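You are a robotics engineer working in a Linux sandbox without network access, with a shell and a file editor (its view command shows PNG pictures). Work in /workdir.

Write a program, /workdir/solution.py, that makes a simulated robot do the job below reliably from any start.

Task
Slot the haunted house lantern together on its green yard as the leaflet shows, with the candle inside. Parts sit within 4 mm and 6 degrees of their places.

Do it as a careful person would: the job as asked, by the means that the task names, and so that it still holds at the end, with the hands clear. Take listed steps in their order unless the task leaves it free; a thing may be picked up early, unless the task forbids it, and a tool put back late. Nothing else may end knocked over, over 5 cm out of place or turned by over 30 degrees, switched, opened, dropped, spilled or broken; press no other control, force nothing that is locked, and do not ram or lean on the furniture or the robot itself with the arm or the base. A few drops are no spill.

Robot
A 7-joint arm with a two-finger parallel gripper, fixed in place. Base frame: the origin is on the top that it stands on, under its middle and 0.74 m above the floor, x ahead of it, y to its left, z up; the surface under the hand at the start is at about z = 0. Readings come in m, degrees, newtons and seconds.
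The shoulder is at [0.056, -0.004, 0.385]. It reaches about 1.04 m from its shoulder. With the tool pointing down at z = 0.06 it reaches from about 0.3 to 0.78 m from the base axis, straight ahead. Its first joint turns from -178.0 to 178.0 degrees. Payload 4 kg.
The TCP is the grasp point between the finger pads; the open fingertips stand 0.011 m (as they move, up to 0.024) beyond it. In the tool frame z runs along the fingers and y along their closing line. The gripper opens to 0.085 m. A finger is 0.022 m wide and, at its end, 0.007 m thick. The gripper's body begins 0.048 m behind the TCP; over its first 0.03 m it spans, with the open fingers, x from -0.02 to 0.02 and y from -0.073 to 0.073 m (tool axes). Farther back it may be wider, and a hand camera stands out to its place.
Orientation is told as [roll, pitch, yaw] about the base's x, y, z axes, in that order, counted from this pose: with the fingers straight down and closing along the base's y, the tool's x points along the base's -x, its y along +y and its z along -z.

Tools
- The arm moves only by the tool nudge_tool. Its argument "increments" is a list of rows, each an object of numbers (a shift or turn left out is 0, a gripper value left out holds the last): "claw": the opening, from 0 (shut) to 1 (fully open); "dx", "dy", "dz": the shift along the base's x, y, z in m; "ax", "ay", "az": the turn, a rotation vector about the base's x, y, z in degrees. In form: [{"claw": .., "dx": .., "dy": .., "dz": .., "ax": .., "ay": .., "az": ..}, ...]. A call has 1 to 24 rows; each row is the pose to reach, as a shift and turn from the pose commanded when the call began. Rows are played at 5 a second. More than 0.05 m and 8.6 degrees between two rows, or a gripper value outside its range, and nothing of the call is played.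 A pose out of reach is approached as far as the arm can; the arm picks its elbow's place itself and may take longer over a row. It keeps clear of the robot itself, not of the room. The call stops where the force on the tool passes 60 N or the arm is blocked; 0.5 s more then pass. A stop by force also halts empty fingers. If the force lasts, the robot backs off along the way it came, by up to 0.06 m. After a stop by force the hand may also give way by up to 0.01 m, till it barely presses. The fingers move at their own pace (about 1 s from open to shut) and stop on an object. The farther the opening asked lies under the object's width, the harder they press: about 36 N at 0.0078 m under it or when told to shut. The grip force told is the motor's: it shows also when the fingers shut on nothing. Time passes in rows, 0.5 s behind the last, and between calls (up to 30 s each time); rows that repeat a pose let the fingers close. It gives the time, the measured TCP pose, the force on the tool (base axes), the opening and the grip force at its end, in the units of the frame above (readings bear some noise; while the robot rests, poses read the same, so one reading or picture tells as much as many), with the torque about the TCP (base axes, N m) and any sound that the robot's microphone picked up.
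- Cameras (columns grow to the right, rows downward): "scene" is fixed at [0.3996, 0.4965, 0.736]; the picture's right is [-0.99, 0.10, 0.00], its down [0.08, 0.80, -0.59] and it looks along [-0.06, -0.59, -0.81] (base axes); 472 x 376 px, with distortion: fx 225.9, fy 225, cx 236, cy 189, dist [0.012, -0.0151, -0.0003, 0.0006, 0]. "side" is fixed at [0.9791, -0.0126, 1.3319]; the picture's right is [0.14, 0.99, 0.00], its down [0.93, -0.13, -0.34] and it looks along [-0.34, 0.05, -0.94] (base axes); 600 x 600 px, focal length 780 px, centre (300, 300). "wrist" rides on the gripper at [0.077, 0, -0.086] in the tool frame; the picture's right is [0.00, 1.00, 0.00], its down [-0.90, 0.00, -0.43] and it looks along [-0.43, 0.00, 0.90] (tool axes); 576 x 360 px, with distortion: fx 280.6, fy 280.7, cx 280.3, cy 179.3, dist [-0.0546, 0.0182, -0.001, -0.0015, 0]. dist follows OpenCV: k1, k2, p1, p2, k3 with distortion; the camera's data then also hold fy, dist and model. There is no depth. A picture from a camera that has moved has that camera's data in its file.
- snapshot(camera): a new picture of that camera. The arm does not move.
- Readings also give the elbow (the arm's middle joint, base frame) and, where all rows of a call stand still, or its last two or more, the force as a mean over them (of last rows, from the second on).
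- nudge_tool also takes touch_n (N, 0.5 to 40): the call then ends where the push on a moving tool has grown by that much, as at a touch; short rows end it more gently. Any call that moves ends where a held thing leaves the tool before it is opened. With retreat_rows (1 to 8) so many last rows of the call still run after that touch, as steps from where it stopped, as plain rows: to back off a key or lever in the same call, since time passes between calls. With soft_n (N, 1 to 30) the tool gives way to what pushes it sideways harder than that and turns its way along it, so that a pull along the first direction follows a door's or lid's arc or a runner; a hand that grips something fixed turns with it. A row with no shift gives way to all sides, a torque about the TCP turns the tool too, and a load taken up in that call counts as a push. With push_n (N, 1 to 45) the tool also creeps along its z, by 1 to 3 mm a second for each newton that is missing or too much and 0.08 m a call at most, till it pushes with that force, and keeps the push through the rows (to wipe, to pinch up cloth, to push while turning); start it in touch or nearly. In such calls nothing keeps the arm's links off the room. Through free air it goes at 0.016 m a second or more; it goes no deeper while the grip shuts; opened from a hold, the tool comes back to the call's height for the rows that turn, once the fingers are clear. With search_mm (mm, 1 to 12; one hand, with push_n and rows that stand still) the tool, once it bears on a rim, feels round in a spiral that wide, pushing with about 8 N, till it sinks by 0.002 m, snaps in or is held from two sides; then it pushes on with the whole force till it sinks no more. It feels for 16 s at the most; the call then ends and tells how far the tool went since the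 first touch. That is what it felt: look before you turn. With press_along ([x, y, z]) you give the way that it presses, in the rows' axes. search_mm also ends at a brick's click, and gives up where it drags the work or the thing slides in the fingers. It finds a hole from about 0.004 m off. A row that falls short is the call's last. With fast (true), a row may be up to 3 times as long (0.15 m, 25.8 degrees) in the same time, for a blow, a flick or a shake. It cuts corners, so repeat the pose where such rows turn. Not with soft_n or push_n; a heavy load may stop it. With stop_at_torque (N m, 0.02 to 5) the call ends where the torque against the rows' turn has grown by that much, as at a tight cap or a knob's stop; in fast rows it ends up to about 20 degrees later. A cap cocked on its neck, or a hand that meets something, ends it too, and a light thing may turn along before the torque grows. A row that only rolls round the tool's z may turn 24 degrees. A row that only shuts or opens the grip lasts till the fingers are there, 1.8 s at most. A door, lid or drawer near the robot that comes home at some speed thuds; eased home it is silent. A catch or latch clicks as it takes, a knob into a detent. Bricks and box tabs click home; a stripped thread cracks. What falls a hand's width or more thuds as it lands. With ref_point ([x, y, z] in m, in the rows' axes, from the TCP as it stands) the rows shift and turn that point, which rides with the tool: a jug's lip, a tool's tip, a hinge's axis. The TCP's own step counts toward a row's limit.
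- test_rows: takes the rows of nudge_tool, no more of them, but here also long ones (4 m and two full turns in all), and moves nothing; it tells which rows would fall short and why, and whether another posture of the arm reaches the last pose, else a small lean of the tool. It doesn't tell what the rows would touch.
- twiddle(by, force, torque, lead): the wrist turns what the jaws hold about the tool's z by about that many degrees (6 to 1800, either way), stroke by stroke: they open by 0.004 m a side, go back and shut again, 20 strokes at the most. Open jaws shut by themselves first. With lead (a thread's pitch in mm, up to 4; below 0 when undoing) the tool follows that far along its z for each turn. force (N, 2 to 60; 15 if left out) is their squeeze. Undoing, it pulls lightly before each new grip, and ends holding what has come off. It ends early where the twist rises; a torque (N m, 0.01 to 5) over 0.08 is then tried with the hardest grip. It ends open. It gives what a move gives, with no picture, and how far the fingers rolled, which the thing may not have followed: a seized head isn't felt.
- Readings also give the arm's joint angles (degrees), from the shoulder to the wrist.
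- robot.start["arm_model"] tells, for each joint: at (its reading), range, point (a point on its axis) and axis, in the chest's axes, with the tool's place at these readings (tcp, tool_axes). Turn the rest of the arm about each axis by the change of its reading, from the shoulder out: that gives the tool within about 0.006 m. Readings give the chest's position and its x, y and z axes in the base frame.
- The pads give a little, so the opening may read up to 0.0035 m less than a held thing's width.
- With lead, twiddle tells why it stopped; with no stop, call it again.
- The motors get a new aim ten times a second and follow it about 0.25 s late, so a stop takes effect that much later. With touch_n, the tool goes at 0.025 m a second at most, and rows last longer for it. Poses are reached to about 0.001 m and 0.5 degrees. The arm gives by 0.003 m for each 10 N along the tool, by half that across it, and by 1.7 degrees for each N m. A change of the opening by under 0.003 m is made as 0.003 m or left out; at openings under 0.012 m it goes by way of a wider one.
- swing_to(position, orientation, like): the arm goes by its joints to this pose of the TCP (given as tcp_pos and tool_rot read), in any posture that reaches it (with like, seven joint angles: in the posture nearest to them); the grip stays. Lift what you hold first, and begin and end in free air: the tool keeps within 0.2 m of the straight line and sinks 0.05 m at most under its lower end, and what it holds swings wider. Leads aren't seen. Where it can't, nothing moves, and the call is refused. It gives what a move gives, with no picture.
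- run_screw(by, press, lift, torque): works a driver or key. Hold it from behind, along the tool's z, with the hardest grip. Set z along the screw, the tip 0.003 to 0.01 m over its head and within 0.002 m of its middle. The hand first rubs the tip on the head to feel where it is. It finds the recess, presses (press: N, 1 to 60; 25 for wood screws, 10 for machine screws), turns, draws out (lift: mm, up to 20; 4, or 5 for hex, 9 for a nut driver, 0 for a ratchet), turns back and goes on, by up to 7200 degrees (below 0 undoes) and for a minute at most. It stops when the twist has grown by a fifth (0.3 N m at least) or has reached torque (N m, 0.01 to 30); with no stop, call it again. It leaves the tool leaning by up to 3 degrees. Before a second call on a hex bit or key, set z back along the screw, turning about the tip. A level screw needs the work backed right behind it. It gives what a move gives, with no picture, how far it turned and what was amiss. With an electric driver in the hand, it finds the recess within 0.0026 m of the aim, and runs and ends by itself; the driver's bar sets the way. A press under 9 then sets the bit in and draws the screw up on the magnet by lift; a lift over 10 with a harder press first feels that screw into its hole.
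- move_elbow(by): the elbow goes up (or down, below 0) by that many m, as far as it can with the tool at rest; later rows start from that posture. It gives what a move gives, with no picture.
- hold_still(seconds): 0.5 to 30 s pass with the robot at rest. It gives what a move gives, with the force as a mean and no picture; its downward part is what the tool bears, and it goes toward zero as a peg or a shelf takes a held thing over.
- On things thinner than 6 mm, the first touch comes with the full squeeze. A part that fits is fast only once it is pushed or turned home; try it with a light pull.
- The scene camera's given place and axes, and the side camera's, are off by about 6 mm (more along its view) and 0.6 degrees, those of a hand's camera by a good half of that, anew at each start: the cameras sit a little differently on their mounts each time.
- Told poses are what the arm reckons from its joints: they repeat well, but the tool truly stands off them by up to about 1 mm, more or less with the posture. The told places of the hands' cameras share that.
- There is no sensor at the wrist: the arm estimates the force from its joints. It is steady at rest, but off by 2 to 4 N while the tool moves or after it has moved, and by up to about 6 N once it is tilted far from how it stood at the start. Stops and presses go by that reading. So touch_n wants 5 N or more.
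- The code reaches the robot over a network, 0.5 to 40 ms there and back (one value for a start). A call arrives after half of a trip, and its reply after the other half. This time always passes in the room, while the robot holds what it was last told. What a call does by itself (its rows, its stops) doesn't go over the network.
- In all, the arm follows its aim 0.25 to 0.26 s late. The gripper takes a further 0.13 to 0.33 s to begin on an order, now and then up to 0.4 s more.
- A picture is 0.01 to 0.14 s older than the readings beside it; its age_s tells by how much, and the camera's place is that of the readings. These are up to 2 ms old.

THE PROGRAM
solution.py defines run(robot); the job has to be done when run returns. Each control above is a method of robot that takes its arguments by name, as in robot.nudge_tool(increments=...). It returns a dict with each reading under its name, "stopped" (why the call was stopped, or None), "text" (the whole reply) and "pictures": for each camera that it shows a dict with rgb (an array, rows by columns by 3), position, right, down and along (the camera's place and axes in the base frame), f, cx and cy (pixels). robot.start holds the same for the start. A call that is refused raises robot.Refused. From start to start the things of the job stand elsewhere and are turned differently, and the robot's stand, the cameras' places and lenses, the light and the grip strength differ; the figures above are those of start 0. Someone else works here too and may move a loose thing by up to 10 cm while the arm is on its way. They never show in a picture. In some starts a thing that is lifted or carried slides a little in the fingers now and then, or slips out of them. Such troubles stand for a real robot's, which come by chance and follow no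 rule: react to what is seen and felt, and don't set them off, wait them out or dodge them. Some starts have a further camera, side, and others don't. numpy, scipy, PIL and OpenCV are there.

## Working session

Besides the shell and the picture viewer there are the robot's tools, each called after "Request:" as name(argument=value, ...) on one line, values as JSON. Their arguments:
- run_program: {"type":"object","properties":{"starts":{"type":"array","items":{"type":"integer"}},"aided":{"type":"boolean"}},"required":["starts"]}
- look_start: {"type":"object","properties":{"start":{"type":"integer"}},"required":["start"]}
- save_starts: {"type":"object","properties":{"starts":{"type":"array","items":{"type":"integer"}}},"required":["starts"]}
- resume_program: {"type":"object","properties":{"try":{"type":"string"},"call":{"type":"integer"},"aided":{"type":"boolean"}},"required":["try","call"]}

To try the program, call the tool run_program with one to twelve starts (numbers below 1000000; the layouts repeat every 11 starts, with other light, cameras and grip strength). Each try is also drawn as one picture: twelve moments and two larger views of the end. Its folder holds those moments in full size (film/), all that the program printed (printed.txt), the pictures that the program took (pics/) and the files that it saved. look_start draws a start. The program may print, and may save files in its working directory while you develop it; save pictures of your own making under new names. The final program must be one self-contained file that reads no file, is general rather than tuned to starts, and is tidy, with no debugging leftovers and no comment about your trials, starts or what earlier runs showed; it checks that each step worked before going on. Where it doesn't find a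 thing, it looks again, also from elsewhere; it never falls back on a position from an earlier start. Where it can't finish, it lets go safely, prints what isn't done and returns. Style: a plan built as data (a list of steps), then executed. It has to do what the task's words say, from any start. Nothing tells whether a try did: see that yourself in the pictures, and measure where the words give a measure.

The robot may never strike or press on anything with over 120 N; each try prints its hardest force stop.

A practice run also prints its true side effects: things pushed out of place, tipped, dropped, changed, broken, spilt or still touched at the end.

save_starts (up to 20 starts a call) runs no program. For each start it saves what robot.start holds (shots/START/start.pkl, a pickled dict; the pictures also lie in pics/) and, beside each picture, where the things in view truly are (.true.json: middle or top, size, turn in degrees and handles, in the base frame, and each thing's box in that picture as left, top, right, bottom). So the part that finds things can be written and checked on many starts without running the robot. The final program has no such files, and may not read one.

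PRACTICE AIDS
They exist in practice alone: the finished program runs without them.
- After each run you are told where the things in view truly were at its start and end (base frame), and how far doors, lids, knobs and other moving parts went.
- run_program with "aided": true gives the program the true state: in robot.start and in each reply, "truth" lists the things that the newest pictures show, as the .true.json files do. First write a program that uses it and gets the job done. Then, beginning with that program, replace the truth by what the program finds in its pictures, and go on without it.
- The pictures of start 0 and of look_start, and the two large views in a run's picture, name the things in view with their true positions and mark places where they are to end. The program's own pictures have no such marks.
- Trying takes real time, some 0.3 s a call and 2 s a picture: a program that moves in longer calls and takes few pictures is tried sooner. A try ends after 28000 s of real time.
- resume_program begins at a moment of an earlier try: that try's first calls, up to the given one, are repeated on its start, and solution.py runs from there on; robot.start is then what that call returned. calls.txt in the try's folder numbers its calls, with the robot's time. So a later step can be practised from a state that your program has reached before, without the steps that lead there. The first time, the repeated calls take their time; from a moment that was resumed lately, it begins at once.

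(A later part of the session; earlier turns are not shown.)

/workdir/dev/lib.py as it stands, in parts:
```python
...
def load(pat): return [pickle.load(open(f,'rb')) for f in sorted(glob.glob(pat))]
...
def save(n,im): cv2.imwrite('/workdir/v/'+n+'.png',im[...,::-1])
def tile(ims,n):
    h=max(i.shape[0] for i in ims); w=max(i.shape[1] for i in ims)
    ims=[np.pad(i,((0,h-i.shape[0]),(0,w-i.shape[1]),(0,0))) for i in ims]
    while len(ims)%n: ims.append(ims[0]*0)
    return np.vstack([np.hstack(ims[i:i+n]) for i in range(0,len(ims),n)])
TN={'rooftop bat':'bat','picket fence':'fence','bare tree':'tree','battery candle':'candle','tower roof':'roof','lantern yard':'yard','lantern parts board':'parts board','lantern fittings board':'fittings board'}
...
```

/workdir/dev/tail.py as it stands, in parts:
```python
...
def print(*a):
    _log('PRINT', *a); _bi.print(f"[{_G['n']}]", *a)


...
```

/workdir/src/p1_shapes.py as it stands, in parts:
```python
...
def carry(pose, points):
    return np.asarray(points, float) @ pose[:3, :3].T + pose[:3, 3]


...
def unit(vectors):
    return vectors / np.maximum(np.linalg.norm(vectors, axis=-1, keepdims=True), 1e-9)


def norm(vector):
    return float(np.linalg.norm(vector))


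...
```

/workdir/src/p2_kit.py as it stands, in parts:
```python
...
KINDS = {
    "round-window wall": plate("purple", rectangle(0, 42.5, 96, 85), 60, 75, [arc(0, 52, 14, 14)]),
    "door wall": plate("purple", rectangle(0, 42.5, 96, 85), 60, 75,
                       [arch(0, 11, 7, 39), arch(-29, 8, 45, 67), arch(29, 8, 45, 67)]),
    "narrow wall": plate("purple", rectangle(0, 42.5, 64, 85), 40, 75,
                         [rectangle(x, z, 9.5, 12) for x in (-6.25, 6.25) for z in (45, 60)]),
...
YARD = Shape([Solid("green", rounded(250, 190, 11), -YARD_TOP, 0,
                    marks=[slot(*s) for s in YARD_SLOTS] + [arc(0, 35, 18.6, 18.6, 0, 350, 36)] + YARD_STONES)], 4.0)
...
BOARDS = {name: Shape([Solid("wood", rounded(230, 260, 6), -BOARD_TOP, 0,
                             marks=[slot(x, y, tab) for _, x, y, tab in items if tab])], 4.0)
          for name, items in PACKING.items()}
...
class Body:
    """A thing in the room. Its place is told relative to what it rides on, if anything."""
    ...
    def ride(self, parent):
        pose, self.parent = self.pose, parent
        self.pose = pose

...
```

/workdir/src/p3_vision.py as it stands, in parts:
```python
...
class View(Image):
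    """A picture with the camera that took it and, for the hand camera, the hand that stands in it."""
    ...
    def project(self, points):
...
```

Request:
run_program(starts=[9,12,15,16,17,18,19,20,21,22,23,24], aided=true)

```text
start 9: the program ran to its end; ended at 433 s after 245 calls; force stops 0; side effects: none; picture: runs/009_start9/film.png
truly, at the start (base frame, m): lantern yard middle [0.527, 0.037, 0.011], turned 44.0 degrees; round-window wall middle [0.302, -0.079, 0.055], turned 48.0 degrees; narrow wall middle [0.226, -0.165, 0.055], turned 48.0 degrees; narrow wall middle [0.745, 0.279, 0.055], turned 45.0 degrees; door wall middle [0.35, -0.122, 0.055], turned 48.0 degrees; rooftop bat middle [0.398, -0.164, 0.035], turned 48.0 degrees; bare tree middle [0.698, 0.326, 0.069], turned 45.0 degrees; gravestone middle [0.79, 0.233, 0.036], turned 45.0 degrees; gravestone middle [0.322, -0.25, 0.036], turned 48.0 degrees; picket fence middle [0.274, -0.208, 0.034], turned 48.0 degrees; picket fence middle [0.446, -0.207, 0.034], turned 48.0 degrees; battery candle middle [0.737, 0.124, 0.05], turned 45.0 degrees; tower roof middle [0.646, 0.223, 0.06], turned 45.0 degrees; lantern fittings board middle [0.724, 0.216, 0.01], turned 45.0 degrees; lantern leaflet middle [0.285, 0.23, 0.133], turned 54.0 degrees
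truly, at the end (base frame, m): lantern yard middle [0.527, 0.037, 0.011], turned 44.0 degrees; round-window wall middle [0.478, 0.088, 0.057], turned 44.0 degrees; narrow wall middle [0.471, 0.03, 0.057], turned 134.0 degrees; narrow wall middle [0.535, 0.093, 0.057], turned -46.0 degrees; door wall middle [0.528, 0.036, 0.057], turned 44.0 degrees; rooftop bat middle [0.503, 0.062, 0.194], turned 45.0 degrees; bare tree middle [0.565, 0.129, 0.071], turned -135.0 degrees; gravestone middle [0.475, -0.035, 0.038], turned 44.0 degrees; gravestone middle [0.425, 0.007, 0.038], turned 44.0 degrees; picket fence middle [0.632, 0.03, 0.036], turned 45.0 degrees; picket fence middle [0.532, -0.068, 0.036], turned 45.0 degrees; battery candle middle [0.503, 0.061, 0.036], turned 46.0 degrees; tower roof middle [0.503, 0.062, 0.139], turned 45.0 degrees; lantern fittings board middle [0.724, 0.216, 0.01], turned 45.0 degrees; lantern leaflet middle [0.285, 0.23, 0.133], turned 54.0 degrees; lantern parts board middle [0.338, -0.184, 0.01], turned 48.0 degrees

start 12: the program ran to its end; ended at 450 s after 266 calls; force stops 0; side effects: none; picture: runs/009_start12/film.png
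truly, at the start (base frame, m): lantern yard middle [0.523, 0.014, 0.011], turned 45.0 degrees; round-window wall middle [0.309, -0.076, 0.055], turned 48.0 degrees; narrow wall middle [0.232, -0.162, 0.055], turned 48.0 degrees; narrow wall middle [0.738, 0.269, 0.055], turned 39.0 degrees; door wall middle [0.356, -0.119, 0.055], turned 48.0 degrees; rooftop bat middle [0.404, -0.161, 0.035], turned 48.0 degrees; bare tree middle [0.696, 0.32, 0.069], turned 39.0 degrees; gravestone middle [0.779, 0.218, 0.036], turned 39.0 degrees; gravestone middle [0.327, -0.247, 0.036], turned 48.0 degrees; picket fence middle [0.28, -0.204, 0.034], turned 48.0 degrees; picket fence middle [0.452, -0.204, 0.034], turned 48.0 degrees; battery candle middle [0.716, 0.114, 0.05], turned 39.0 degrees; tower roof middle [0.634, 0.222, 0.06], turned 39.0 degrees; lantern parts board middle [0.344, -0.181, 0.01], turned 48.0 degrees
truly, at the end (base frame, m): lantern yard middle [0.523, 0.014, 0.011], turned 45.0 degrees; round-window wall middle [0.473, 0.064, 0.057], turned 45.0 degrees; narrow wall middle [0.467, 0.007, 0.057], turned 135.0 degrees; narrow wall middle [0.531, 0.071, 0.057], turned -45.0 degrees; door wall middle [0.524, 0.013, 0.057], turned 45.0 degrees; rooftop bat middle [0.5, 0.04, 0.194], turned 45.0 degrees; bare tree middle [0.56, 0.108, 0.071], turned -135.0 degrees; gravestone middle [0.472, -0.059, 0.038], turned 45.0 degrees; gravestone middle [0.422, -0.017, 0.038], turned 45.0 degrees; picket fence middle [0.628, 0.009, 0.036], turned 46.0 degrees; picket fence middle [0.529, -0.09, 0.036], turned 45.0 degrees; battery candle middle [0.499, 0.039, 0.036], turned 47.0 degrees; tower roof middle [0.5, 0.04, 0.139], turned 46.0 degrees; lantern fittings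 board middle [0.711, 0.207, 0.01], turned 39.0 degrees; lantern leaflet middle [0.289, 0.238, 0.133], turned 35.0 degrees; lantern parts board middle [0.344, -0.181, 0.01], turned 48.0 degrees
[123] Step 6, roof: the arm was stopped on its way.

start 15: the program ran to its end; ended at 376 s after 219 calls; force stops 0; side effects: lantern tree is still touched; picture: runs/009_start15/film.png
truly, at the start (base frame, m): lantern yard middle [0.362, 0.313, 0.011], turned 86.0 degrees; round-window wall middle [0.296, 0.1, 0.055], turned 91.0 degrees; narrow wall middle [0.299, -0.015, 0.055], turned 91.0 degrees; narrow wall middle [0.383, 0.666, 0.055], turned 91.0 degrees; door wall middle [0.36, 0.101, 0.055], turned 91.0 degrees; rooftop bat middle [0.424, 0.102, 0.035], turned 91.0 degrees; bare tree middle [0.317, 0.665, 0.069], turned 91.0 degrees; gravestone middle [0.448, 0.666, 0.036], turned 91.0 degrees; gravestone middle [0.427, -0.013, 0.036], turned 91.0 degrees; picket fence middle [0.363, -0.014, 0.034], turned 91.0 degrees; picket fence middle [0.488, 0.104, 0.034], turned 91.0 degrees; battery candle middle [0.49, 0.552, 0.05], turned 91.0 degrees; tower roof middle [0.355, 0.555, 0.06], turned 91.0 degrees; lantern leaflet middle [0.09, 0.364, 0.133], turned 96.0 degrees; lantern fittings board middle [0.415, 0.606, 0.01], turned 91.0 degrees
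truly, at the end (base frame, m): lantern yard middle [0.362, 0.313, 0.011], turned 86.0 degrees; round-window wall middle [0.291, 0.317, 0.057], turned 86.0 degrees; narrow wall middle [0.324, 0.27, 0.057], turned 176.0 degrees; narrow wall middle [0.33, 0.36, 0.057], turned -4.0 degrees; door wall middle [0.363, 0.313, 0.057], turned 86.0 degrees; rooftop bat middle [0.326, 0.314, 0.194], turned 86.0 degrees; bare tree middle [0.377, 0.277, 0.212], turned 120.0 degrees; gravestone middle [0.448, 0.666, 0.036], turned 91.0 degrees; gravestone middle [0.427, -0.013, 0.036], turned 91.0 degrees; picket fence middle [0.363, -0.014, 0.034], turned 91.0 degrees; picket fence middle [0.488, 0.104, 0.034], turned 91.0 degrees; battery candle middle [0.327, 0.315, 0.036], turned 88.0 degrees; tower roof middle [0.326, 0.313, 0.139], turned 87.0 degrees; lantern parts board middle [0.394, 0.047, 0.01], turned 91.0 degrees; lantern leaflet middle [0.09, 0.364, 0.133], turned 96.0 degrees; lantern fittings board middle [0.415, 0.606, 0.01], turned 91.0 degrees
[210] Step 8, tree: the part does not go in.
[211] TROUBLE Step(number=8, kind='tree', onto='yard', x=92, y=40, z=0, yaw=0) the arm was stopped on its way

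start 16: the program ran to its end; ended at 434 s after 253 calls; force stops 0; side effects: none; picture: runs/009_start16/film.png
truly, at the start (base frame, m): lantern yard middle [0.523, 0.014, 0.011], turned 45.0 degrees; round-window wall middle [0.315, -0.085, 0.055], turned 43.0 degrees; narrow wall middle [0.231, -0.163, 0.055], turned 43.0 degrees; narrow wall middle [0.733, 0.268, 0.055], turned 50.0 degrees; door wall middle [0.359, -0.132, 0.055], turned 43.0 degrees; rooftop bat middle [0.402, -0.179, 0.035], turned 43.0 degrees; bare tree middle [0.683, 0.311, 0.069], turned 50.0 degrees; gravestone middle [0.783, 0.227, 0.036], turned 50.0 degrees; gravestone middle [0.318, -0.257, 0.036], turned 43.0 degrees; picket fence middle [0.275, -0.21, 0.034], turned 43.0 degrees; picket fence middle [0.446, -0.226, 0.034], turned 43.0 degrees; battery candle middle [0.741, 0.113, 0.05], turned 50.0 degrees; tower roof middle [0.64, 0.203, 0.06], turned 50.0 degrees; lantern fittings board middle [0.719, 0.203, 0.01], turned 50.0 degrees; lantern parts board middle [0.341, -0.193, 0.01], turned 43.0 degrees; lantern leaflet middle [0.277, 0.22, 0.133], turned 39.0 degrees
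truly, at the end (base frame, m): lantern yard middle [0.524, 0.014, 0.011], turned 45.0 degrees; round-window wall middle [0.473, 0.064, 0.057], turned 45.0 degrees; narrow wall middle [0.467, 0.007, 0.057], turned -45.0 degrees; narrow wall middle [0.531, 0.071, 0.057], turned -45.0 degrees; door wall middle [0.524, 0.014, 0.057], turned 45.0 degrees; rooftop bat middle [0.499, 0.04, 0.194], turned 45.0 degrees; bare tree middle [0.56, 0.108, 0.071], turned -135.0 degrees; gravestone middle [0.472, -0.058, 0.038], turned 45.0 degrees; gravestone middle [0.422, -0.017, 0.038], turned 45.0 degrees; picket fence middle [0.628, 0.009, 0.036], turned 45.0 degrees; picket fence middle [0.53, -0.09, 0.036], turned 45.0 degrees; battery candle middle [0.499, 0.039, 0.036], turned 47.0 degrees; tower roof middle [0.499, 0.04, 0.139], turned 46.0 degrees; lantern fittings board middle [0.719, 0.203, 0.01], turned 50.0 degrees; lantern leaflet middle [0.277, 0.22, 0.133], turned 39.0 degrees; lantern parts board middle [0.341, -0.193, 0.01], turned 43.0 degrees

start 17: the program ran to its end; ended at 392 s after 221 calls; force stops 0; side effects: none; picture: runs/009_start17/film.png
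truly, at the start (base frame, m): lantern yard middle [0.526, 0.034, 0.011], turned 51.0 degrees; round-window wall middle [0.302, -0.056, 0.055], turned 46.0 degrees; narrow wall middle [0.222, -0.139, 0.055], turned 46.0 degrees; narrow wall middle [0.745, 0.279, 0.055], turned 45.0 degrees; door wall middle [0.348, -0.1, 0.055], turned 46.0 degrees; rooftop bat middle [0.394, -0.144, 0.035], turned 46.0 degrees; bare tree middle [0.698, 0.326, 0.069], turned 45.0 degrees; gravestone middle [0.79, 0.233, 0.036], turned 45.0 degrees; gravestone middle [0.315, -0.227, 0.036], turned 46.0 degrees; picket fence middle [0.268, -0.183, 0.034], turned 46.0 degrees; picket fence middle [0.44, -0.188, 0.034], turned 46.0 degrees; battery candle middle [0.737, 0.124, 0.05], turned 45.0 degrees; tower roof middle [0.646, 0.223, 0.06], turned 45.0 degrees; lantern leaflet middle [0.278, 0.234, 0.133], turned 43.0 degrees; lantern parts board middle [0.334, -0.162, 0.01], turned 46.0 degrees
truly, at the end (base frame, m): lantern yard middle [0.526, 0.034, 0.011], turned 51.0 degrees; round-window wall middle [0.466, 0.073, 0.067], turned 51.0 degrees; narrow wall middle [0.47, 0.02, 0.057], turned -39.0 degrees; narrow wall middle [0.527, 0.091, 0.057], turned -39.0 degrees; door wall middle [0.527, 0.033, 0.057], turned 52.0 degrees; rooftop bat middle [0.394, -0.144, 0.035], turned 46.0 degrees; bare tree middle [0.698, 0.326, 0.069], turned 45.0 degrees; gravestone middle [0.791, 0.233, 0.036], turned 45.0 degrees; gravestone middle [0.315, -0.227, 0.036], turned 46.0 degrees; picket fence middle [0.268, -0.183, 0.034], turned 46.0 degrees; picket fence middle [0.44, -0.188, 0.034], turned 46.0 degrees; battery candle middle [0.499, 0.056, 0.036], turned 53.0 degrees; tower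 roof middle [0.497, 0.044, 0.15], turned 50.0 degrees; lantern parts board middle [0.334, -0.162, 0.01], turned 46.0 degrees; lantern leaflet middle [0.278, 0.234, 0.133], turned 43.0 degrees; lantern fittings board middle [0.724, 0.216, 0.01], turned 45.0 degrees
[101] Step 3, round-window wall: the part does not go in.
[206] Step 6, roof: the roof is not to be seen.
[215] TROUBLE Step(number=6, kind='roof', onto='yard', x=0, y=35, z=85.0, yaw=0) the roof is not to be seen

start 18: the program ran to its end; ended at 434 s after 245 calls; force stops 0; side effects: none; picture: runs/009_start18/film.png
truly, at the start (base frame, m): lantern yard middle [0.494, 0.014, 0.011], turned 49.0 degrees; round-window wall middle [0.297, -0.091, 0.055], turned 46.0 degrees; narrow wall middle [0.217, -0.174, 0.055], turned 46.0 degrees; narrow wall middle [0.742, 0.276, 0.055], turned 48.0 degrees; door wall middle [0.343, -0.136, 0.055], turned 46.0 degrees; rooftop bat middle [0.389, -0.18, 0.035], turned 46.0 degrees; bare tree middle [0.693, 0.321, 0.069], turned 48.0 degrees; gravestone middle [0.791, 0.233, 0.036], turned 48.0 degrees; gravestone middle [0.309, -0.263, 0.036], turned 46.0 degrees; picket fence middle [0.263, -0.219, 0.034], turned 46.0 degrees; picket fence middle [0.435, -0.225, 0.034], turned 46.0 degrees; battery candle middle [0.743, 0.121, 0.05], turned 48.0 degrees; tower roof middle [0.646, 0.215, 0.06], turned 48.0 degrees; lantern parts board middle [0.329, -0.198, 0.01], turned 46.0 degrees
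truly, at the end (base frame, m): lantern yard middle [0.494, 0.014, 0.011], turned 49.0 degrees; round-window wall middle [0.44, 0.061, 0.057], turned 48.0 degrees; narrow wall middle [0.437, 0.003, 0.057], turned 139.0 degrees; narrow wall middle [0.497, 0.071, 0.057], turned -42.0 degrees; door wall middle [0.495, 0.013, 0.057], turned 48.0 degrees; rooftop bat middle [0.468, 0.037, 0.194], turned 49.0 degrees; bare tree middle [0.525, 0.109, 0.071], turned -131.0 degrees; gravestone middle [0.447, -0.062, 0.038], turned 49.0 degrees; gravestone middle [0.394, -0.023, 0.038], turned 49.0 degrees; picket fence middle [0.598, 0.015, 0.036], turned 49.0 degrees; picket fence middle [0.506, -0.09, 0.036], turned 49.0 degrees; battery candle middle [0.467, 0.037, 0.036], turned 50.0 degrees; tower roof middle [0.468, 0.037, 0.139], turned 49.0 degrees; lantern leaflet middle [0.284, 0.226, 0.133], turned 33.0 degrees; lantern fittings board middle [0.725, 0.212, 0.01], turned 48.0 degrees; lantern parts board middle [0.329, -0.198, 0.01], turned 46.0 degrees

start 19: the program ran to its end; ended at 454 s after 265 calls; force stops 0; side effects: none; picture: runs/009_start19/film.png
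truly, at the start (base frame, m): lantern yard middle [0.513, 0.036, 0.011], turned 56.0 degrees; round-window wall middle [0.298, -0.075, 0.055], turned 41.0 degrees; narrow wall middle [0.211, -0.15, 0.055], turned 41.0 degrees; narrow wall middle [0.745, 0.279, 0.055], turned 45.0 degrees; door wall middle [0.34, -0.123, 0.055], turned 41.0 degrees; rooftop bat middle [0.382, -0.171, 0.035], turned 41.0 degrees; bare tree middle [0.698, 0.326, 0.069], turned 45.0 degrees; gravestone middle [0.79, 0.233, 0.036], turned 45.0 degrees; gravestone middle [0.296, -0.247, 0.036], turned 41.0 degrees; picket fence middle [0.254, -0.198, 0.034], turned 41.0 degrees; picket fence middle [0.424, -0.219, 0.034], turned 41.0 degrees; battery candle middle [0.737, 0.124, 0.05], turned 45.0 degrees; tower roof middle [0.646, 0.223, 0.06], turned 45.0 degrees; lantern leaflet middle [0.322, 0.285, 0.133], turned 58.0 degrees; lantern fittings board middle [0.724, 0.216, 0.01], turned 45.0 degrees
truly, at the end (base frame, m): lantern yard middle [0.514, 0.036, 0.011], turned 56.0 degrees; round-window wall middle [0.455, 0.076, 0.057], turned 56.0 degrees; narrow wall middle [0.46, 0.018, 0.057], turned -34.0 degrees; narrow wall middle [0.51, 0.093, 0.057], turned -34.0 degrees; door wall middle [0.515, 0.036, 0.057], turned 56.0 degrees; rooftop bat middle [0.485, 0.056, 0.194], turned 56.0 degrees; bare tree middle [0.531, 0.135, 0.071], turned -124.0 degrees; gravestone middle [0.478, -0.045, 0.038], turned 57.0 degrees; gravestone middle [0.42, -0.014, 0.038], turned 57.0 degrees; picket fence middle [0.617, 0.051, 0.036], turned 57.0 degrees; picket fence middle [0.54, -0.065, 0.036], turned 56.0 degrees; battery candle middle [0.485, 0.055, 0.036], turned 28.0 degrees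; tower roof middle [0.484, 0.056, 0.139], turned 57.0 degrees; lantern leaflet middle [0.322, 0.285, 0.133], turned 58.0 degrees; lantern fittings board middle [0.724, 0.216, 0.01], turned 45.0 degrees; lantern parts board middle [0.321, -0.183, 0.01], turned 41.0 degrees

start 20: the program ran to its end; ended at 446 s after 243 calls; force stops 0; side effects: none; picture: runs/009_start20/film.png
truly, at the start (base frame, m): lantern yard middle [0.527, 0.037, 0.011], turned 44.0 degrees; round-window wall middle [0.302, -0.079, 0.055], turned 48.0 degrees; narrow wall middle [0.226, -0.165, 0.055], turned 48.0 degrees; narrow wall middle [0.745, 0.279, 0.055], turned 45.0 degrees; door wall middle [0.35, -0.122, 0.055], turned 48.0 degrees; rooftop bat middle [0.398, -0.164, 0.035], turned 48.0 degrees; bare tree middle [0.698, 0.326, 0.069], turned 45.0 degrees; gravestone middle [0.79, 0.233, 0.036], turned 45.0 degrees; gravestone middle [0.322, -0.25, 0.036], turned 48.0 degrees; picket fence middle [0.274, -0.208, 0.034], turned 48.0 degrees; picket fence middle [0.446, -0.207, 0.034], turned 48.0 degrees; battery candle middle [0.737, 0.124, 0.05], turned 45.0 degrees; tower roof middle [0.646, 0.223, 0.06], turned 45.0 degrees; lantern leaflet middle [0.285, 0.23, 0.133], turned 54.0 degrees; lantern fittings board middle [0.724, 0.216, 0.01], turned 45.0 degrees
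truly, at the end (base frame, m): lantern yard middle [0.527, 0.037, 0.011], turned 44.0 degrees; round-window wall middle [0.477, 0.087, 0.057], turned 44.0 degrees; narrow wall middle [0.471, 0.03, 0.057], turned 134.0 degrees; narrow wall middle [0.535, 0.093, 0.057], turned -45.0 degrees; door wall middle [0.528, 0.036, 0.057], turned 44.0 degrees; rooftop bat middle [0.503, 0.062, 0.194], turned 44.0 degrees; bare tree middle [0.565, 0.13, 0.071], turned -136.0 degrees; gravestone middle [0.475, -0.035, 0.038], turned 44.0 degrees; gravestone middle [0.425, 0.007, 0.038], turned 44.0 degrees; picket fence middle [0.632, 0.03, 0.036], turned 44.0 degrees; picket fence middle [0.532, -0.068, 0.036], turned 44.0 degrees; battery candle middle [0.503, 0.061, 0.036], turned 47.0 degrees; tower roof middle [0.503, 0.062, 0.139], turned 45.0 degrees; lantern fittings board middle [0.724, 0.216, 0.01], turned 45.0 degrees; lantern leaflet middle [0.285, 0.23, 0.133], turned 54.0 degrees; lantern parts board middle [0.338, -0.184, 0.01], turned 48.0 degrees

start 21: the program ran to its end; ended at 233 s after 149 calls; force stops 0; side effects: lantern side1 is still touched; picture: runs/009_start21/film.png
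truly, at the start (base frame, m): lantern yard middle [0.441, 0.019, 0.011], turned 44.0 degrees; round-window wall middle [0.261, -0.126, 0.055], turned 49.0 degrees; narrow wall middle [0.185, -0.212, 0.055], turned 49.0 degrees; narrow wall middle [0.716, 0.252, 0.055], turned 57.0 degrees; door wall middle [0.309, -0.168, 0.055], turned 49.0 degrees; rooftop bat middle [0.357, -0.21, 0.035], turned 49.0 degrees; bare tree middle [0.661, 0.288, 0.069], turned 57.0 degrees; gravestone middle [0.771, 0.217, 0.036], turned 57.0 degrees; gravestone middle [0.281, -0.297, 0.036], turned 49.0 degrees; picket fence middle [0.233, -0.254, 0.034], turned 49.0 degrees; picket fence middle [0.405, -0.252, 0.034], turned 49.0 degrees; battery candle middle [0.742, 0.098, 0.05], turned 57.0 degrees; tower roof middle [0.631, 0.176, 0.06], turned 57.0 degrees; lantern parts board middle [0.298, -0.23, 0.01], turned 49.0 degrees
truly, at the end (base frame, m): lantern yard middle [0.441, 0.019, 0.011], turned 44.0 degrees; round-window wall middle [0.391, 0.07, 0.057], turned 44.0 degrees; narrow wall middle [0.417, -0.008, 0.214], turned -131.0 degrees; narrow wall middle [0.716, 0.252, 0.055], turned 57.0 degrees; door wall middle [0.309, -0.168, 0.055], turned 49.0 degrees; rooftop bat middle [0.357, -0.21, 0.035], turned 49.0 degrees; bare tree middle [0.661, 0.288, 0.069], turned 57.0 degrees; gravestone middle [0.771, 0.217, 0.036], turned 57.0 degrees; gravestone middle [0.282, -0.297, 0.036], turned 49.0 degrees; picket fence middle [0.233, -0.254, 0.034], turned 49.0 degrees; picket fence middle [0.405, -0.252, 0.034], turned 49.0 degrees; battery candle middle [0.417, 0.044, 0.036], turned 36.0 degrees; tower roof middle [0.631, 0.176, 0.06], turned 57.0 degrees; lantern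 leaflet middle [0.283, 0.251, 0.133], turned 33.0 degrees; lantern parts board middle [0.298, -0.23, 0.01], turned 49.0 degrees; lantern fittings board middle [0.709, 0.185, 0.01], turned 57.0 degrees
[96] Step 4, narrow wall: the way down to the part's place is not free.
[143] TROUBLE Step(number=4, kind='narrow wall', onto='yard', x=-45, y=35, z=0, yaw=90) the part does not go in

start 22: the program ran to its end; ended at 428 s after 243 calls; force stops 0; side effects: none; picture: runs/009_start22/film.png
truly, at the start (base frame, m): lantern yard middle [0.488, 0.067, 0.011], turned 46.0 degrees; round-window wall middle [0.272, -0.036, 0.055], turned 44.0 degrees; narrow wall middle [0.19, -0.115, 0.055], turned 44.0 degrees; narrow wall middle [0.709, 0.315, 0.055], turned 45.0 degrees; door wall middle [0.317, -0.082, 0.055], turned 44.0 degrees; rooftop bat middle [0.361, -0.128, 0.035], turned 44.0 degrees; bare tree middle [0.663, 0.361, 0.069], turned 45.0 degrees; gravestone middle [0.755, 0.269, 0.036], turned 45.0 degrees; gravestone middle [0.278, -0.208, 0.036], turned 44.0 degrees; picket fence middle [0.234, -0.162, 0.034], turned 44.0 degrees; picket fence middle [0.405, -0.174, 0.034], turned 44.0 degrees; battery candle middle [0.702, 0.159, 0.05], turned 45.0 degrees; tower roof middle [0.61, 0.258, 0.06], turned 45.0 degrees; lantern parts board middle [0.3, -0.143, 0.01], turned 44.0 degrees
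truly, at the end (base frame, m): lantern yard middle [0.488, 0.067, 0.011], turned 46.0 degrees; round-window wall middle [0.437, 0.116, 0.057], turned 46.0 degrees; narrow wall middle [0.432, 0.058, 0.057], turned -43.0 degrees; narrow wall middle [0.494, 0.124, 0.057], turned -44.0 degrees; door wall middle [0.489, 0.066, 0.057], turned 46.0 degrees; rooftop bat middle [0.464, 0.092, 0.194], turned 47.0 degrees; bare tree middle [0.523, 0.161, 0.071], turned -134.0 degrees; gravestone middle [0.438, -0.007, 0.038], turned 46.0 degrees; gravestone middle [0.387, 0.033, 0.038], turned 46.0 degrees; picket fence middle [0.593, 0.064, 0.036], turned 47.0 degrees; picket fence middle [0.496, -0.038, 0.036], turned 46.0 degrees; battery candle middle [0.463, 0.091, 0.036], turned 48.0 degrees; tower roof middle [0.464, 0.092, 0.139], turned 47.0 degrees; lantern fittings board middle [0.689, 0.251, 0.01], turned 45.0 degrees; lantern leaflet middle [0.257, 0.297, 0.133], turned 56.0 degrees; lantern parts board middle [0.3, -0.143, 0.01], turned 44.0 degrees

start 23: the program ran to its end; ended at 481 s after 289 calls; force stops 0; side effects: none; picture: runs/009_start23/film.png
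truly, at the start (base frame, m): lantern yard middle [0.523, 0.014, 0.011], turned 45.0 degrees; round-window wall middle [0.309, -0.076, 0.055], turned 48.0 degrees; narrow wall middle [0.232, -0.162, 0.055], turned 48.0 degrees; narrow wall middle [0.738, 0.269, 0.055], turned 39.0 degrees; door wall middle [0.356, -0.119, 0.055], turned 48.0 degrees; rooftop bat middle [0.404, -0.161, 0.035], turned 48.0 degrees; bare tree middle [0.696, 0.32, 0.069], turned 39.0 degrees; gravestone middle [0.779, 0.218, 0.036], turned 39.0 degrees; gravestone middle [0.327, -0.247, 0.036], turned 48.0 degrees; picket fence middle [0.28, -0.204, 0.034], turned 48.0 degrees; picket fence middle [0.452, -0.204, 0.034], turned 48.0 degrees; battery candle middle [0.716, 0.114, 0.05], turned 39.0 degrees; tower roof middle [0.634, 0.222, 0.06], turned 39.0 degrees; lantern parts board middle [0.344, -0.181, 0.01], turned 48.0 degrees; lantern fittings board middle [0.711, 0.207, 0.01], turned 39.0 degrees; lantern leaflet middle [0.289, 0.238, 0.133], turned 35.0 degrees
truly, at the end (base frame, m): lantern yard middle [0.523, 0.014, 0.011], turned 45.0 degrees; round-window wall middle [0.473, 0.065, 0.057], turned 45.0 degrees; narrow wall middle [0.467, 0.007, 0.057], turned 135.0 degrees; narrow wall middle [0.531, 0.071, 0.057], turned -45.0 degrees; door wall middle [0.524, 0.013, 0.057], turned 45.0 degrees; rooftop bat middle [0.499, 0.04, 0.194], turned 45.0 degrees; bare tree middle [0.56, 0.108, 0.071], turned -135.0 degrees; gravestone middle [0.472, -0.058, 0.038], turned 45.0 degrees; gravestone middle [0.421, -0.017, 0.038], turned 45.0 degrees; picket fence middle [0.628, 0.008, 0.036], turned 45.0 degrees; picket fence middle [0.529, -0.09, 0.036], turned 45.0 degrees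; battery candle middle [0.498, 0.04, 0.036], turned 42.0 degrees; tower roof middle [0.499, 0.039, 0.139], turned 45.0 degrees; lantern fittings board middle [0.711, 0.207, 0.01], turned 39.0 degrees; lantern leaflet middle [0.289, 0.238, 0.133], turned 35.0 degrees; lantern parts board middle [0.344, -0.181, 0.01], turned 48.0 degrees

start 24: the program ran to its end; ended at 442 s after 249 calls; force stops 0; side effects: none; picture: runs/009_start24/film.png
truly, at the start (base frame, m): lantern yard middle [0.41, 0.33, 0.011], turned 90.0 degrees; round-window wall middle [0.334, 0.12, 0.055], turned 89.0 degrees; narrow wall middle [0.331, 0.005, 0.055], turned 89.0 degrees; narrow wall middle [0.383, 0.664, 0.055], turned 83.0 degrees; door wall middle [0.398, 0.118, 0.055], turned 89.0 degrees; rooftop bat middle [0.462, 0.117, 0.035], turned 89.0 degrees; bare tree middle [0.318, 0.672, 0.069], turned 83.0 degrees; gravestone middle [0.448, 0.657, 0.036], turned 83.0 degrees; gravestone middle [0.459, 0.002, 0.036], turned 89.0 degrees; picket fence middle [0.395, 0.003, 0.034], turned 89.0 degrees; picket fence middle [0.526, 0.115, 0.034], turned 89.0 degrees; battery candle middle [0.474, 0.538, 0.05], turned 83.0 degrees; tower roof middle [0.341, 0.558, 0.06], turned 83.0 degrees; lantern parts board middle [0.429, 0.063, 0.01], turned 89.0 degrees
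truly, at the end (base frame, m): lantern yard middle [0.41, 0.33, 0.011], turned 90.0 degrees; round-window wall middle [0.339, 0.33, 0.057], turned 90.0 degrees; narrow wall middle [0.375, 0.285, 0.057], turned -180.0 degrees; narrow wall middle [0.375, 0.375, 0.057], turned 0.0 degrees; door wall middle [0.411, 0.33, 0.057], turned 90.0 degrees; rooftop bat middle [0.375, 0.331, 0.194], turned 90.0 degrees; bare tree middle [0.37, 0.422, 0.071], turned -90.0 degrees; gravestone middle [0.425, 0.242, 0.038], turned 90.0 degrees; gravestone middle [0.36, 0.236, 0.038], turned 90.0 degrees; picket fence middle [0.488, 0.4, 0.036], turned 90.0 degrees; picket fence middle [0.488, 0.26, 0.036], turned 90.0 degrees; battery candle middle [0.376, 0.33, 0.036], turned 92.0 degrees; tower roof middle [0.375, 0.331, 0.139], turned 90.0 degrees; lantern fittings board middle [0.407, 0.602, 0.01], turned 83.0 degrees; lantern leaflet middle [0.083, 0.383, 0.133], turned 104.0 degrees; lantern parts board middle [0.429, 0.063, 0.01], turned 89.0 degrees
```

```bash
cd /workdir; ls runs/009_start15; sh() { awk -v a=$2 -v b=$3 'match($0,/^  \[[0-9]+\]/){n=substr($0,4,RLENGTH-4)+0} n>=a&&n<=b' runs/009_start$1/log.txt | grep -v snapshot | sed 's/ q=\[[^]]*\]//;s/stopped in row/row/;s/: the force on the tool changed by as much as was asked/ touch/;s/cpu.*//' | cut -c1-${4:-170}; }; declare -f sh > dev/sh.sh; echo "--- 12"; sh 12 118 136; echo "--- 15"; grep -E "^held|^press|^==" runs/009_start15/log.txt | tail -24 | cut -c1-100; sh 15 210 212 250; echo "--- 17";  grep -E "^held|^press|^==" runs/009_start17/log.txt | sed -n 5,32p | cut -c1-100
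```

```text
calls.txt
film
film.png
log.txt
pics
printed.txt
record.pkl
solution.py
--- 12
recognise roof True [633.8 221.4  28.   39.6] back=0.68 TRUE-est [ 0.6  0.3 -0. ] yaw -0.6 tilt 0 
confirms roof True back=0.68 paint=0.82 TRUE-est [ 0.6  0.3 -0. ] yaw -0.6 tilt 0
  [119] nudge 13 {'touch_n': 9} t=200 p=[633.7 221.8  95.4] r=[0.0, -0.3, -140.5] F=[2.3, -1.8, 0.3] w=56.0  
  [120] nudge 1  t=201 p=[633.7 221.8  95.6] r=[0.0, -0.2, -140.5] F=[2.4, -1.7, 0.6] w=27.6  
  [122] nudge 4  t=203 p=[634.  221.2 111.8] r=[0.0, -0.2, -140.5] F=[1.6, -0.8, -1.9] w=27.6  
  [123] nudge 11  t=204 p=[601.7 178.3 192.4] r=[0.2, 0.2, -138.9] F=[1.0, -0.7, -1.6] w=0.0 STOP row 4: the held thing left the tool; the commanded pose is now the measu
PRINT Step 6, roof: the arm was stopped on its way.
  [124] nudge 1  t=206 p=[601.8 177.9 192.6] r=[0.2, 0.1, -138.9] F=[1.4, -0.4, -1.7] w=56.4  
  [125] nudge 5  t=207 p=[601.7 178.1 246.7] r=[0.2, 0.2, -138.9] F=[3.1, 0.2, -0.5] w=56.4  
  [126] nudge 4  t=209 p=[571.5 156.5 226.9] r=[0.1, 9.9, -139.0] F=[1.6, 0.3, 0.6] w=56.4  
recognise fittings board True [710.5 207.5  20.   39.6] back=1.00 TRUE-est [ 0.1 -0.7 -0. ] yaw -0.6 tilt 0 
recognise roof True [644.3 230.1  28.   41. ] back=0.70 TRUE-est [-0.3  0.1  0. ] yaw 0.0 tilt 0 
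confirms roof True back=0.70 paint=0.82 TRUE-est [-0.3  0.1  0. ] yaw 0.0 tilt 0
  [128] nudge 1  t=212 p=[571.6 156.5 227. ] r=[0.1, 9.9, -139.0] F=[1.4, 0.3, 0.5] w=56.4  
== roof hold [  0.    -0.    67.36   0.    -0.   180.  ] turn 0 
  [129] nudge 6  t=213 p=[643.9 230.  149.7] r=[-0.2, 0.1, -139.0] F=[1.5, 0.3, 1.3] w=56.4  
recognise roof True [644.  229.2  28.   41. ] back=0.68 TRUE-est [0.6 0.6 0. ] yaw 0.0 tilt 0 
confirms roof True back=0.68 paint=0.82 TRUE-est [0.6 0.6 0. ] yaw 0.0 tilt 0
  [131] nudge 13 {'touch_n': 9} t=217 p=[643.5 229.3  95.3] r=[-0.2, 0.2, -139.0] F=[1.4, -1.6, 0.3] w=56.4  
  [132] nudge 1  t=219 p=[643.6 229.3  95.6] r=[-0.1, 0.2, -139.0] F=[1.6, -1.7, 0.4] w=27.6  
  [134] nudge 4  t=220 p=[644.  228.9 110.7] r=[-0.2, 0.2, -139.0] F=[2.1, 0.8, -1.3] w=27.6  
  [135] nudge 12  t=223 p=[498.1  37.7 201.3] r=[-0.1, 0.0, -134.9] F=[2.9, -1.1, -1.0] w=27.6  
recognise yard True [523.4  13.9  22.6  45.2] back=0.97 TRUE-est [-0.2  0.3 -0.6] yaw -0.2 tilt 0 
held roof back=0.70 TRUE-est [0.8 0.9 0.3] yaw 0.9 tilt 0
--- 15
press bat 0.2
== tree hold [ -0.86   0.    89.87   0.   -10.     0.  ] turn 180 cpu=0.3
held tree back=0.18 TRUE-est [  2.2   0.3 -14.4] yaw -0.4 tilt 2
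held tree back=0.27 TRUE-est [  1.6  -0.1 -14.5] yaw -0.3 tilt 2
press tree 28.8
press tree 29.5
held tree back=0.21 TRUE-est [ 3.3 -0.4  0.8] yaw -0.3 tilt 5
press tree 14.6
held tree back=0.27 TRUE-est [ 3.3 -0.6  0.8] yaw -0.3 tilt 5
press tree 13.8
held tree back=0.34 TRUE-est [ 4.6 -0.6  1.5] yaw -0.2 tilt 7
press tree 14.3
press tree 14.4
held tree back=0.26 TRUE-est [ 5.8 -0.3  1.4] yaw 0.4 tilt 9
press tree 19.1
held tree back=0.23 TRUE-est [ 8.  -0.4 -2.6] yaw -0.1 tilt 11
press tree 18.4
held tree back=0.16 TRUE-est [ 8.4  0.4 -2.4] yaw 0.5 tilt 12
press tree 18.0
press tree 17.7
held tree back=0.16 TRUE-est [9.4 0.3 0.4] yaw -0.1 tilt 15
press tree 14.3
held tree back=0.20 TRUE-est [11.5  0.2  0.8] yaw -0.1 tilt 16
press tree 13.5
  [210] nudge 2  t=351 p=[328.1 413.4 160.1] r=[0.1, -10.1, -93.4] F=[-0.4, -0.5, -0.6] w=5.9  
PRINT Step 8, tree: the part does not go in.
  [211] nudge 14  t=355 p=[306.9 636.5 159.2] r=[0.2, -9.6, -89.4] F=[-0.5, 0.2, 1.7] w=5.9  out of reach, approached as far as the arm can: row 12 (row 12: joint 4 at its end (1 is at the shoulder); short by 0.006 m and 0.0 degrees)
PRINT TROUBLE Step(number=8, kind='tree', onto='yard', x=92, y=40, z=0, yaw=0) the arm was stopped on its way
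  [212] nudge 20  t=360 p=[406.4 245.7 264.3] r=[-0.2, 20.2, -59.4] F=[-1.3, -0.7, 2.6] w=5.9  
--- 17
== round-window wall hold [  0.86  -0.    79.87  15.69  -0.   179.32] turn 0 cpu=0.3
held round-window wall back=0.27 TRUE-est [-1.5 -0.1 -4.6] yaw -0.2 tilt 3
held round-window wall back=0.39 TRUE-est [-1.4  0.  -4.2] yaw -0.1 tilt 3
press round-window wall 15.8
press round-window wall 22.2
held round-window wall back=0.22 TRUE-est [-2.9  0.3  2.9] yaw -0.4 tilt 7
press round-window wall 7.4
held round-window wall back=0.19 TRUE-est [-5.3  0.6  3.3] yaw -0.4 tilt 11
press round-window wall 6.7
held round-window wall back=0.55 TRUE-est [-6.1  0.2  4.2] yaw -0.4 tilt 13
press round-window wall 6.7
press round-window wall 16.5
held round-window wall back=0.21 TRUE-est [-5.8 -0.5  5.2] yaw -0.4 tilt 13
press round-window wall 4.8
held round-window wall back=0.16 TRUE-est [-6.2  0.1  5.5] yaw -0.4 tilt 14
press round-window wall 4.2
held round-window wall back=0.17 TRUE-est [-6.2 -0.1  5.9] yaw -0.4 tilt 13
press round-window wall 4.7
press round-window wall 14.9
held round-window wall back=0.31 TRUE-est [-7.6  0.1  6.3] yaw -0.4 tilt 16
press round-window wall 5.1
held round-window wall back=0.17 TRUE-est [-6.6 -0.4  6.4] yaw -0.4 tilt 15
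press round-window wall 4.7
held round-window wall back=0.19 TRUE-est [-8.8 -0.5  6.1] yaw -0.2 tilt 18
held round-window wall back=0.17 TRUE-est [-8.9 -0.5  6.7] yaw -0.3 tilt 18
press round-window wall 3.0
== round-window wall hold [  0.86  -0.    79.87  15.69  -0.   179.32] turn 0 cpu=0.2
held round-window wall back=0.16 TRUE-est [-0.6 -0.9  6.7] yaw -0.3 tilt 38
```

```bash
cd /workdir; echo "--- 21";  grep -E "^held|^press|^==" runs/009_start21/log.txt | sed -n 9,22p | cut -c1-100; for s in 9 12 16 18 19 20 22 23 24; do echo "-- $s"; grep -E "^held|^press" runs/009_start$s/log.txt | python3 -c "
import sys,re
last=None
for l in sys.stdin:
    if l.startswith('press'):
        if float(l.split()[-1])>3.5: print('    ',l.strip())
        continue
    m=re.search(r'\[(.*?)\] yaw (\S+) tilt (\S+)',l)
    if not m: continue
    v=[float(x) for x in m[1].split()]
    if max(abs(x) for x in v)>1.8 or (m[3]!='None' and abs(float(m[3]))>1.5): print('  ',l.strip())
" | head -14; done
```

```text
--- 21
press round-window wall 0.2
== narrow wall hold [ -0.86   0.    79.87   0.   -10.     0.  ] turn 0 cpu=0.3
held narrow wall back=0.28 TRUE-est [  0.1   1.1 -15.1] yaw 0.3 tilt 11
held narrow wall back=0.14 TRUE-est [  3.8   0.3 -15.4] yaw -0.0 tilt 16
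held narrow wall back=0.11 TRUE-est [  8.4  -0.1 -14.8] yaw -0.0 tilt 24
held narrow wall back=0.12 TRUE-est [ 13.   -0.5 -13.4] yaw -0.1 tilt 30
held narrow wall back=0.12 TRUE-est [ 11.4  -0.1 -21.2] yaw -0.1 tilt 28
held narrow wall back=0.11 TRUE-est [ 14.6   0.6 -20. ] yaw -0.7 tilt 32
held narrow wall back=0.13 TRUE-est [ 15.4   0.3 -14.8] yaw -0.7 tilt 34
press narrow wall 31.2
press narrow wall 31.1
held narrow wall back=0.25 TRUE-est [15.7  0.2  2.3] yaw -0.4 tilt 35
press narrow wall 14.2
held narrow wall back=0.10 TRUE-est [16.6 -0.2  2.1] yaw 0.1 tilt 36
-- 9
-- 12
   held door wall back=0.56 TRUE-est [ 0.1 -0.5 -2.9] yaw -0.3 tilt 1
   held door wall back=0.57 TRUE-est [-0.2  0.4 -3.6] yaw -0.3 tilt 1
     press fence 10.8
     press fence 14.1
     press fence 15.1
-- 16
     press fence 11.6
     press fence 14.7
     press fence 14.4
-- 18
-- 19
   held candle back=0.58 TRUE-est [ 1.9  0.4 -0.6] yaw -0.0 tilt 0
   held round-window wall back=0.21 TRUE-est [  1.2   0.2 -14.4] yaw -0.0 tilt 0
   held round-window wall back=0.19 TRUE-est [  1.2   0.3 -14. ] yaw -0.1 tilt 0
     press round-window wall 14.6
     press round-window wall 29.2
   held door wall back=0.48 TRUE-est [ 1.4  0.4 -2.3] yaw -0.2 tilt 0
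   held door wall back=0.53 TRUE-est [ 2.   0.2 -2.5] yaw -0.2 tilt 0
   held gravestone back=0.70 TRUE-est [ 1.5 -0.3 -2.1] yaw -0.3 tilt 0
   held gravestone back=0.14 TRUE-est [ 1.8 -0.1 -6. ] yaw 0.2 tilt 1
     press gravestone 5.8
     press gravestone 20.9
   held gravestone back=0.22 TRUE-est [ 1.7  0.1 -2.7] yaw -0.2 tilt 1
   held gravestone back=0.20 TRUE-est [ 1.4 -0.3 -6.2] yaw 0.8 tilt 2
     press gravestone 5.3
-- 20
-- 22
-- 23
   held round-window wall back=0.23 TRUE-est [  1.4   0.5 -13.2] yaw -0.2 tilt 11
   held round-window wall back=0.32 TRUE-est [  0.6   0.8 -12.5] yaw -0.3 tilt 11
     press round-window wall 22.2
     press round-window wall 32.4
   held round-window wall back=0.24 TRUE-est [1.1 0.2 5.1] yaw 0.3 tilt 12
     press round-window wall 4.5
   held round-window wall back=0.27 TRUE-est [0.7 0.7 4.9] yaw -0.3 tilt 11
     press round-window wall 4.9
   held round-window wall back=0.25 TRUE-est [0.5 0.1 4.7] yaw 0.3 tilt 12
     press round-window wall 4.9
     press round-window wall 15.2
   held round-window wall back=0.35 TRUE-est [1.1 0.4 5.4] yaw -0.1 tilt 12
     press round-window wall 4.7
   held round-window wall back=0.10 TRUE-est [0.5 0.9 4.3] yaw -0.0 tilt 12
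-- 24
```

```bash
cd /workdir; cat > dev/rec.py <<'E'
exec(open('/workdir/dev/lib.py').read())
ALLSHAPES={'yard':YARD,**BOARDS,**{k:v.shape for k,v in KINDS.items()}}
def records(run):
    f=open(f'/workdir/runs/{run}/record.pkl','rb'); out=[]
    while True:
        try: out.append(pickle.load(f))
        except EOFError: return out
def shots(run,cam='wrist'):
    """dicts: call, state, truth, file"""
    fs=sorted(glob.glob(f'/workdir/runs/{run}/pics/*_{cam}.png'))[1:]
    R=[r for r in records(run) if r[1]=='snapshot' and r[2]['camera']==cam]
    return [dict(run=run,call=r[0],state=r[4],truth=r[3].get('truth',[]),meta=r[3]['pictures'][cam],file=f) for r,f in zip(R,fs)]
def view_of(s):
    st=s['state']; return View(dict(s['meta'],rgb=cv2.imread(s['file'])[...,::-1].copy()),Body('mount',None,st['mount']),st['tool'],st['opening'])
def bodies_of(s):
    st=s['state']; hand=Body('hand',None,st['tool']); B=[Body(n,ALLSHAPES[n],p) for n,p,_,_ in st['bodies']]; held=None
    for b,(n,p,par,loose) in zip(B,st['bodies']):
        b.loose=loose
        if par=='hand': b.ride(hand); held=b
        elif par is not None: b.ride(B[par])
    return B,held
def true_of(s,b):
    mid=carry(b.pose,b.shape.box.mean(0)); c=[t for t in s['truth'] if TN.get(t['name'],t['name'])==b.name]
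    return min(c,key=lambda t:norm(1000*np.array(t['centre'])-mid)) if c else None
def carries(run):
    """lists of shots, one for each time a part was held; the first is the picture after the fingers shut"""
    out=[];cur=None
    for s in shots(run):
        h=[b for b in s['state']['bodies'] if b[2]=='hand']
        if not h: cur=None; continue
        if cur is None: cur=[]; out.append(cur)
        cur.append(s)
    return out
R9=[f'009_start{i}' for i in (9,12,15,16,17,18,19,20,21,22,23,24)]
E
cat > dev/t12.py <<'E'
exec(open('/workdir/dev/rec.py').read())
import collections
D=collections.defaultdict(list)
for run in R9:
    for c in carries(run):
        B,h=bodies_of(c[0]); loc=h.local; lean=np.degrees(np.arccos(-loc[2,2]))
        for i,s in enumerate(c[:2]):
            t=true_of(s,bodies_of(s)[1])
            if not t: continue
            P=s['state']['tool']@loc; e=1000*np.array(t['centre'])-carry(P,h.shape.box.mean(0))
            T=s['state']['tool']; fx=unit(T[:3,0]*(1,1,0)); e=np.array([e@fx,e@T[:3,1],e[2]])
            if abs(e[2])>1.6 or t['tilt']>1: print(run,h.name,'lean %.0f'%lean,i,e,'tilt',t['tilt'])
            else: D[h.name,i].append(e)
for k in sorted(D): print(k,len(D[k]),np.mean(D[k],0),np.std(D[k],0))
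print(t)
E
python3 dev/t12.py
```

```text
009_start12 door wall lean 0 1 [ 0.1   0.5  -2.88] tilt 1
009_start15 bat lean 0 1 [-0.71 -0.   -7.16] tilt 0
009_start15 tree lean 10 1 [ -2.17   0.26 -14.37] tilt 2
009_start17 round-window wall lean 10 1 [-1.5   0.08 -4.6 ] tilt 3
009_start17 round-window wall lean 10 0 [0.06 0.92 5.98] tilt 38
009_start17 round-window wall lean 10 1 [-0.59  0.87  6.68] tilt 38
009_start17 roof lean 0 1 [ 0.06  0.33 -3.18] tilt 1
009_start19 round-window wall lean 10 1 [  1.27  -0.17 -14.42] tilt 0
009_start19 door wall lean 0 1 [ 1.43 -0.39 -2.25] tilt 0
009_start19 gravestone lean 10 1 [-1.53 -0.28 -2.1 ] tilt 0
009_start19 gravestone lean 20 1 [ 1.73 -0.09 -2.72] tilt 1
009_start19 fence lean 0 1 [ 1.95 -0.22 -8.36] tilt 0
009_start21 narrow wall lean 10 1 [ -0.11   1.15 -15.13] tilt 11
009_start23 round-window wall lean 10 1 [  1.4   -0.47 -13.21] tilt 11
009_start23 fence lean 0 1 [ 0.37  0.28 -8.65] tilt 0
009_start23 fence lean 0 1 [ 0.34  0.42 -2.07] tilt 0
('bat', 0) 10 [ 0.11  0.1  -0.02] [0.58 0.27 0.06]
('bat', 1) 9 [ 0.14 -0.12  0.12] [0.51 0.29 0.24]
('candle', 0) 12 [ 0.69 -0.04 -0.  ] [0.43 0.42 0.01]
('candle', 1) 12 [ 0.65 -0.05  0.04] [0.41 0.52 0.3 ]
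('door wall', 0) 11 [ 0.03  0.23 -0.01] [0.45 0.36 0.05]
('door wall', 1) 9 [-0.17  0.24 -0.05] [0.56 0.21 0.3 ]
('fence', 0) 18 [ 0.46 -0.14 -0.06] [0.7  0.38 0.09]
('fence', 1) 15 [ 0.41 -0.02  0.02] [0.75 0.36 0.31]
('gravestone', 0) 18 [ 0.12 -0.09  0.47] [0.69 0.41 0.06]
('gravestone', 1) 16 [0.06 0.08 0.13] [0.7  0.28 0.37]
('narrow wall', 0) 23 [ 0.1  -0.06 -0.01] [0.54 0.4  0.03]
('narrow wall', 1) 22 [-0.01 -0.16 -0.03] [0.42 0.44 0.36]
('roof', 0) 12 [ 0.28 -0.2   0.01] [0.57 0.39 0.02]
('roof', 1) 10 [ 0.47 -0.11  0.09] [0.47 0.48 0.33]
('round-window wall', 0) 12 [ 0.02 -0.15 -0.  ] [0.41 0.37 0.02]
('round-window wall', 1) 9 [-0.02 -0.02 -0.11] [0.56 0.32 0.35]
('tree', 0) 10 [-0.12 -0.32 -0.4 ] [0.72 0.48 0.3 ]
('tree', 1) 9 [ 0.1  -0.04  0.06] [0.81 0.26 0.33]
{'name': 'picket fence', 'centre': [0.489, 0.4, 0.069], 'size': [0.078, 0.006, 0.058], 'yaw': 90.0, 'tilt': 0, 'foot_top_z': [0.04, 0.098]}/workdir/dev/t12.py:6: RuntimeWarning: invalid value encountered in arccos
  B,h=bodies_of(c[0]); loc=h.local; lean=np.degrees(np.arccos(-loc[2,2]))
```

```bash
cd /workdir; cat > dev/t13.py <<'E'
exec(open('/workdir/dev/rec.py').read())
ims=[]
for n,name,k in ((21,'narrow wall',0),(23,'round-window wall',0),(19,'round-window wall',0),(15,'tree',0),(15,'bat',0),(23,'fence',0)):
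    c=[c for c in carries(f'009_start{n}') if bodies_of(c[0])[1].name==name][k]
    for s in (c[0],c[1],c[2]):
        v=view_of(s); B,h=bodies_of(s)
        im=cv2.resize(np.clip((np.maximum(v.rgb,0)/200)**0.6*255,0,255).astype(np.uint8),None,fx=2,fy=2,interpolation=cv2.INTER_CUBIC)
        x=int(v.project(carry(v.tool,[(0,0,20)]))[0,0]); ims.append(im[100:720,2*x-35:2*x+35])
        ims[-1][:,-2:]=255
save('a',tile(ims,18))
E
python3 dev/t13.py
```

```text
(no output)
```

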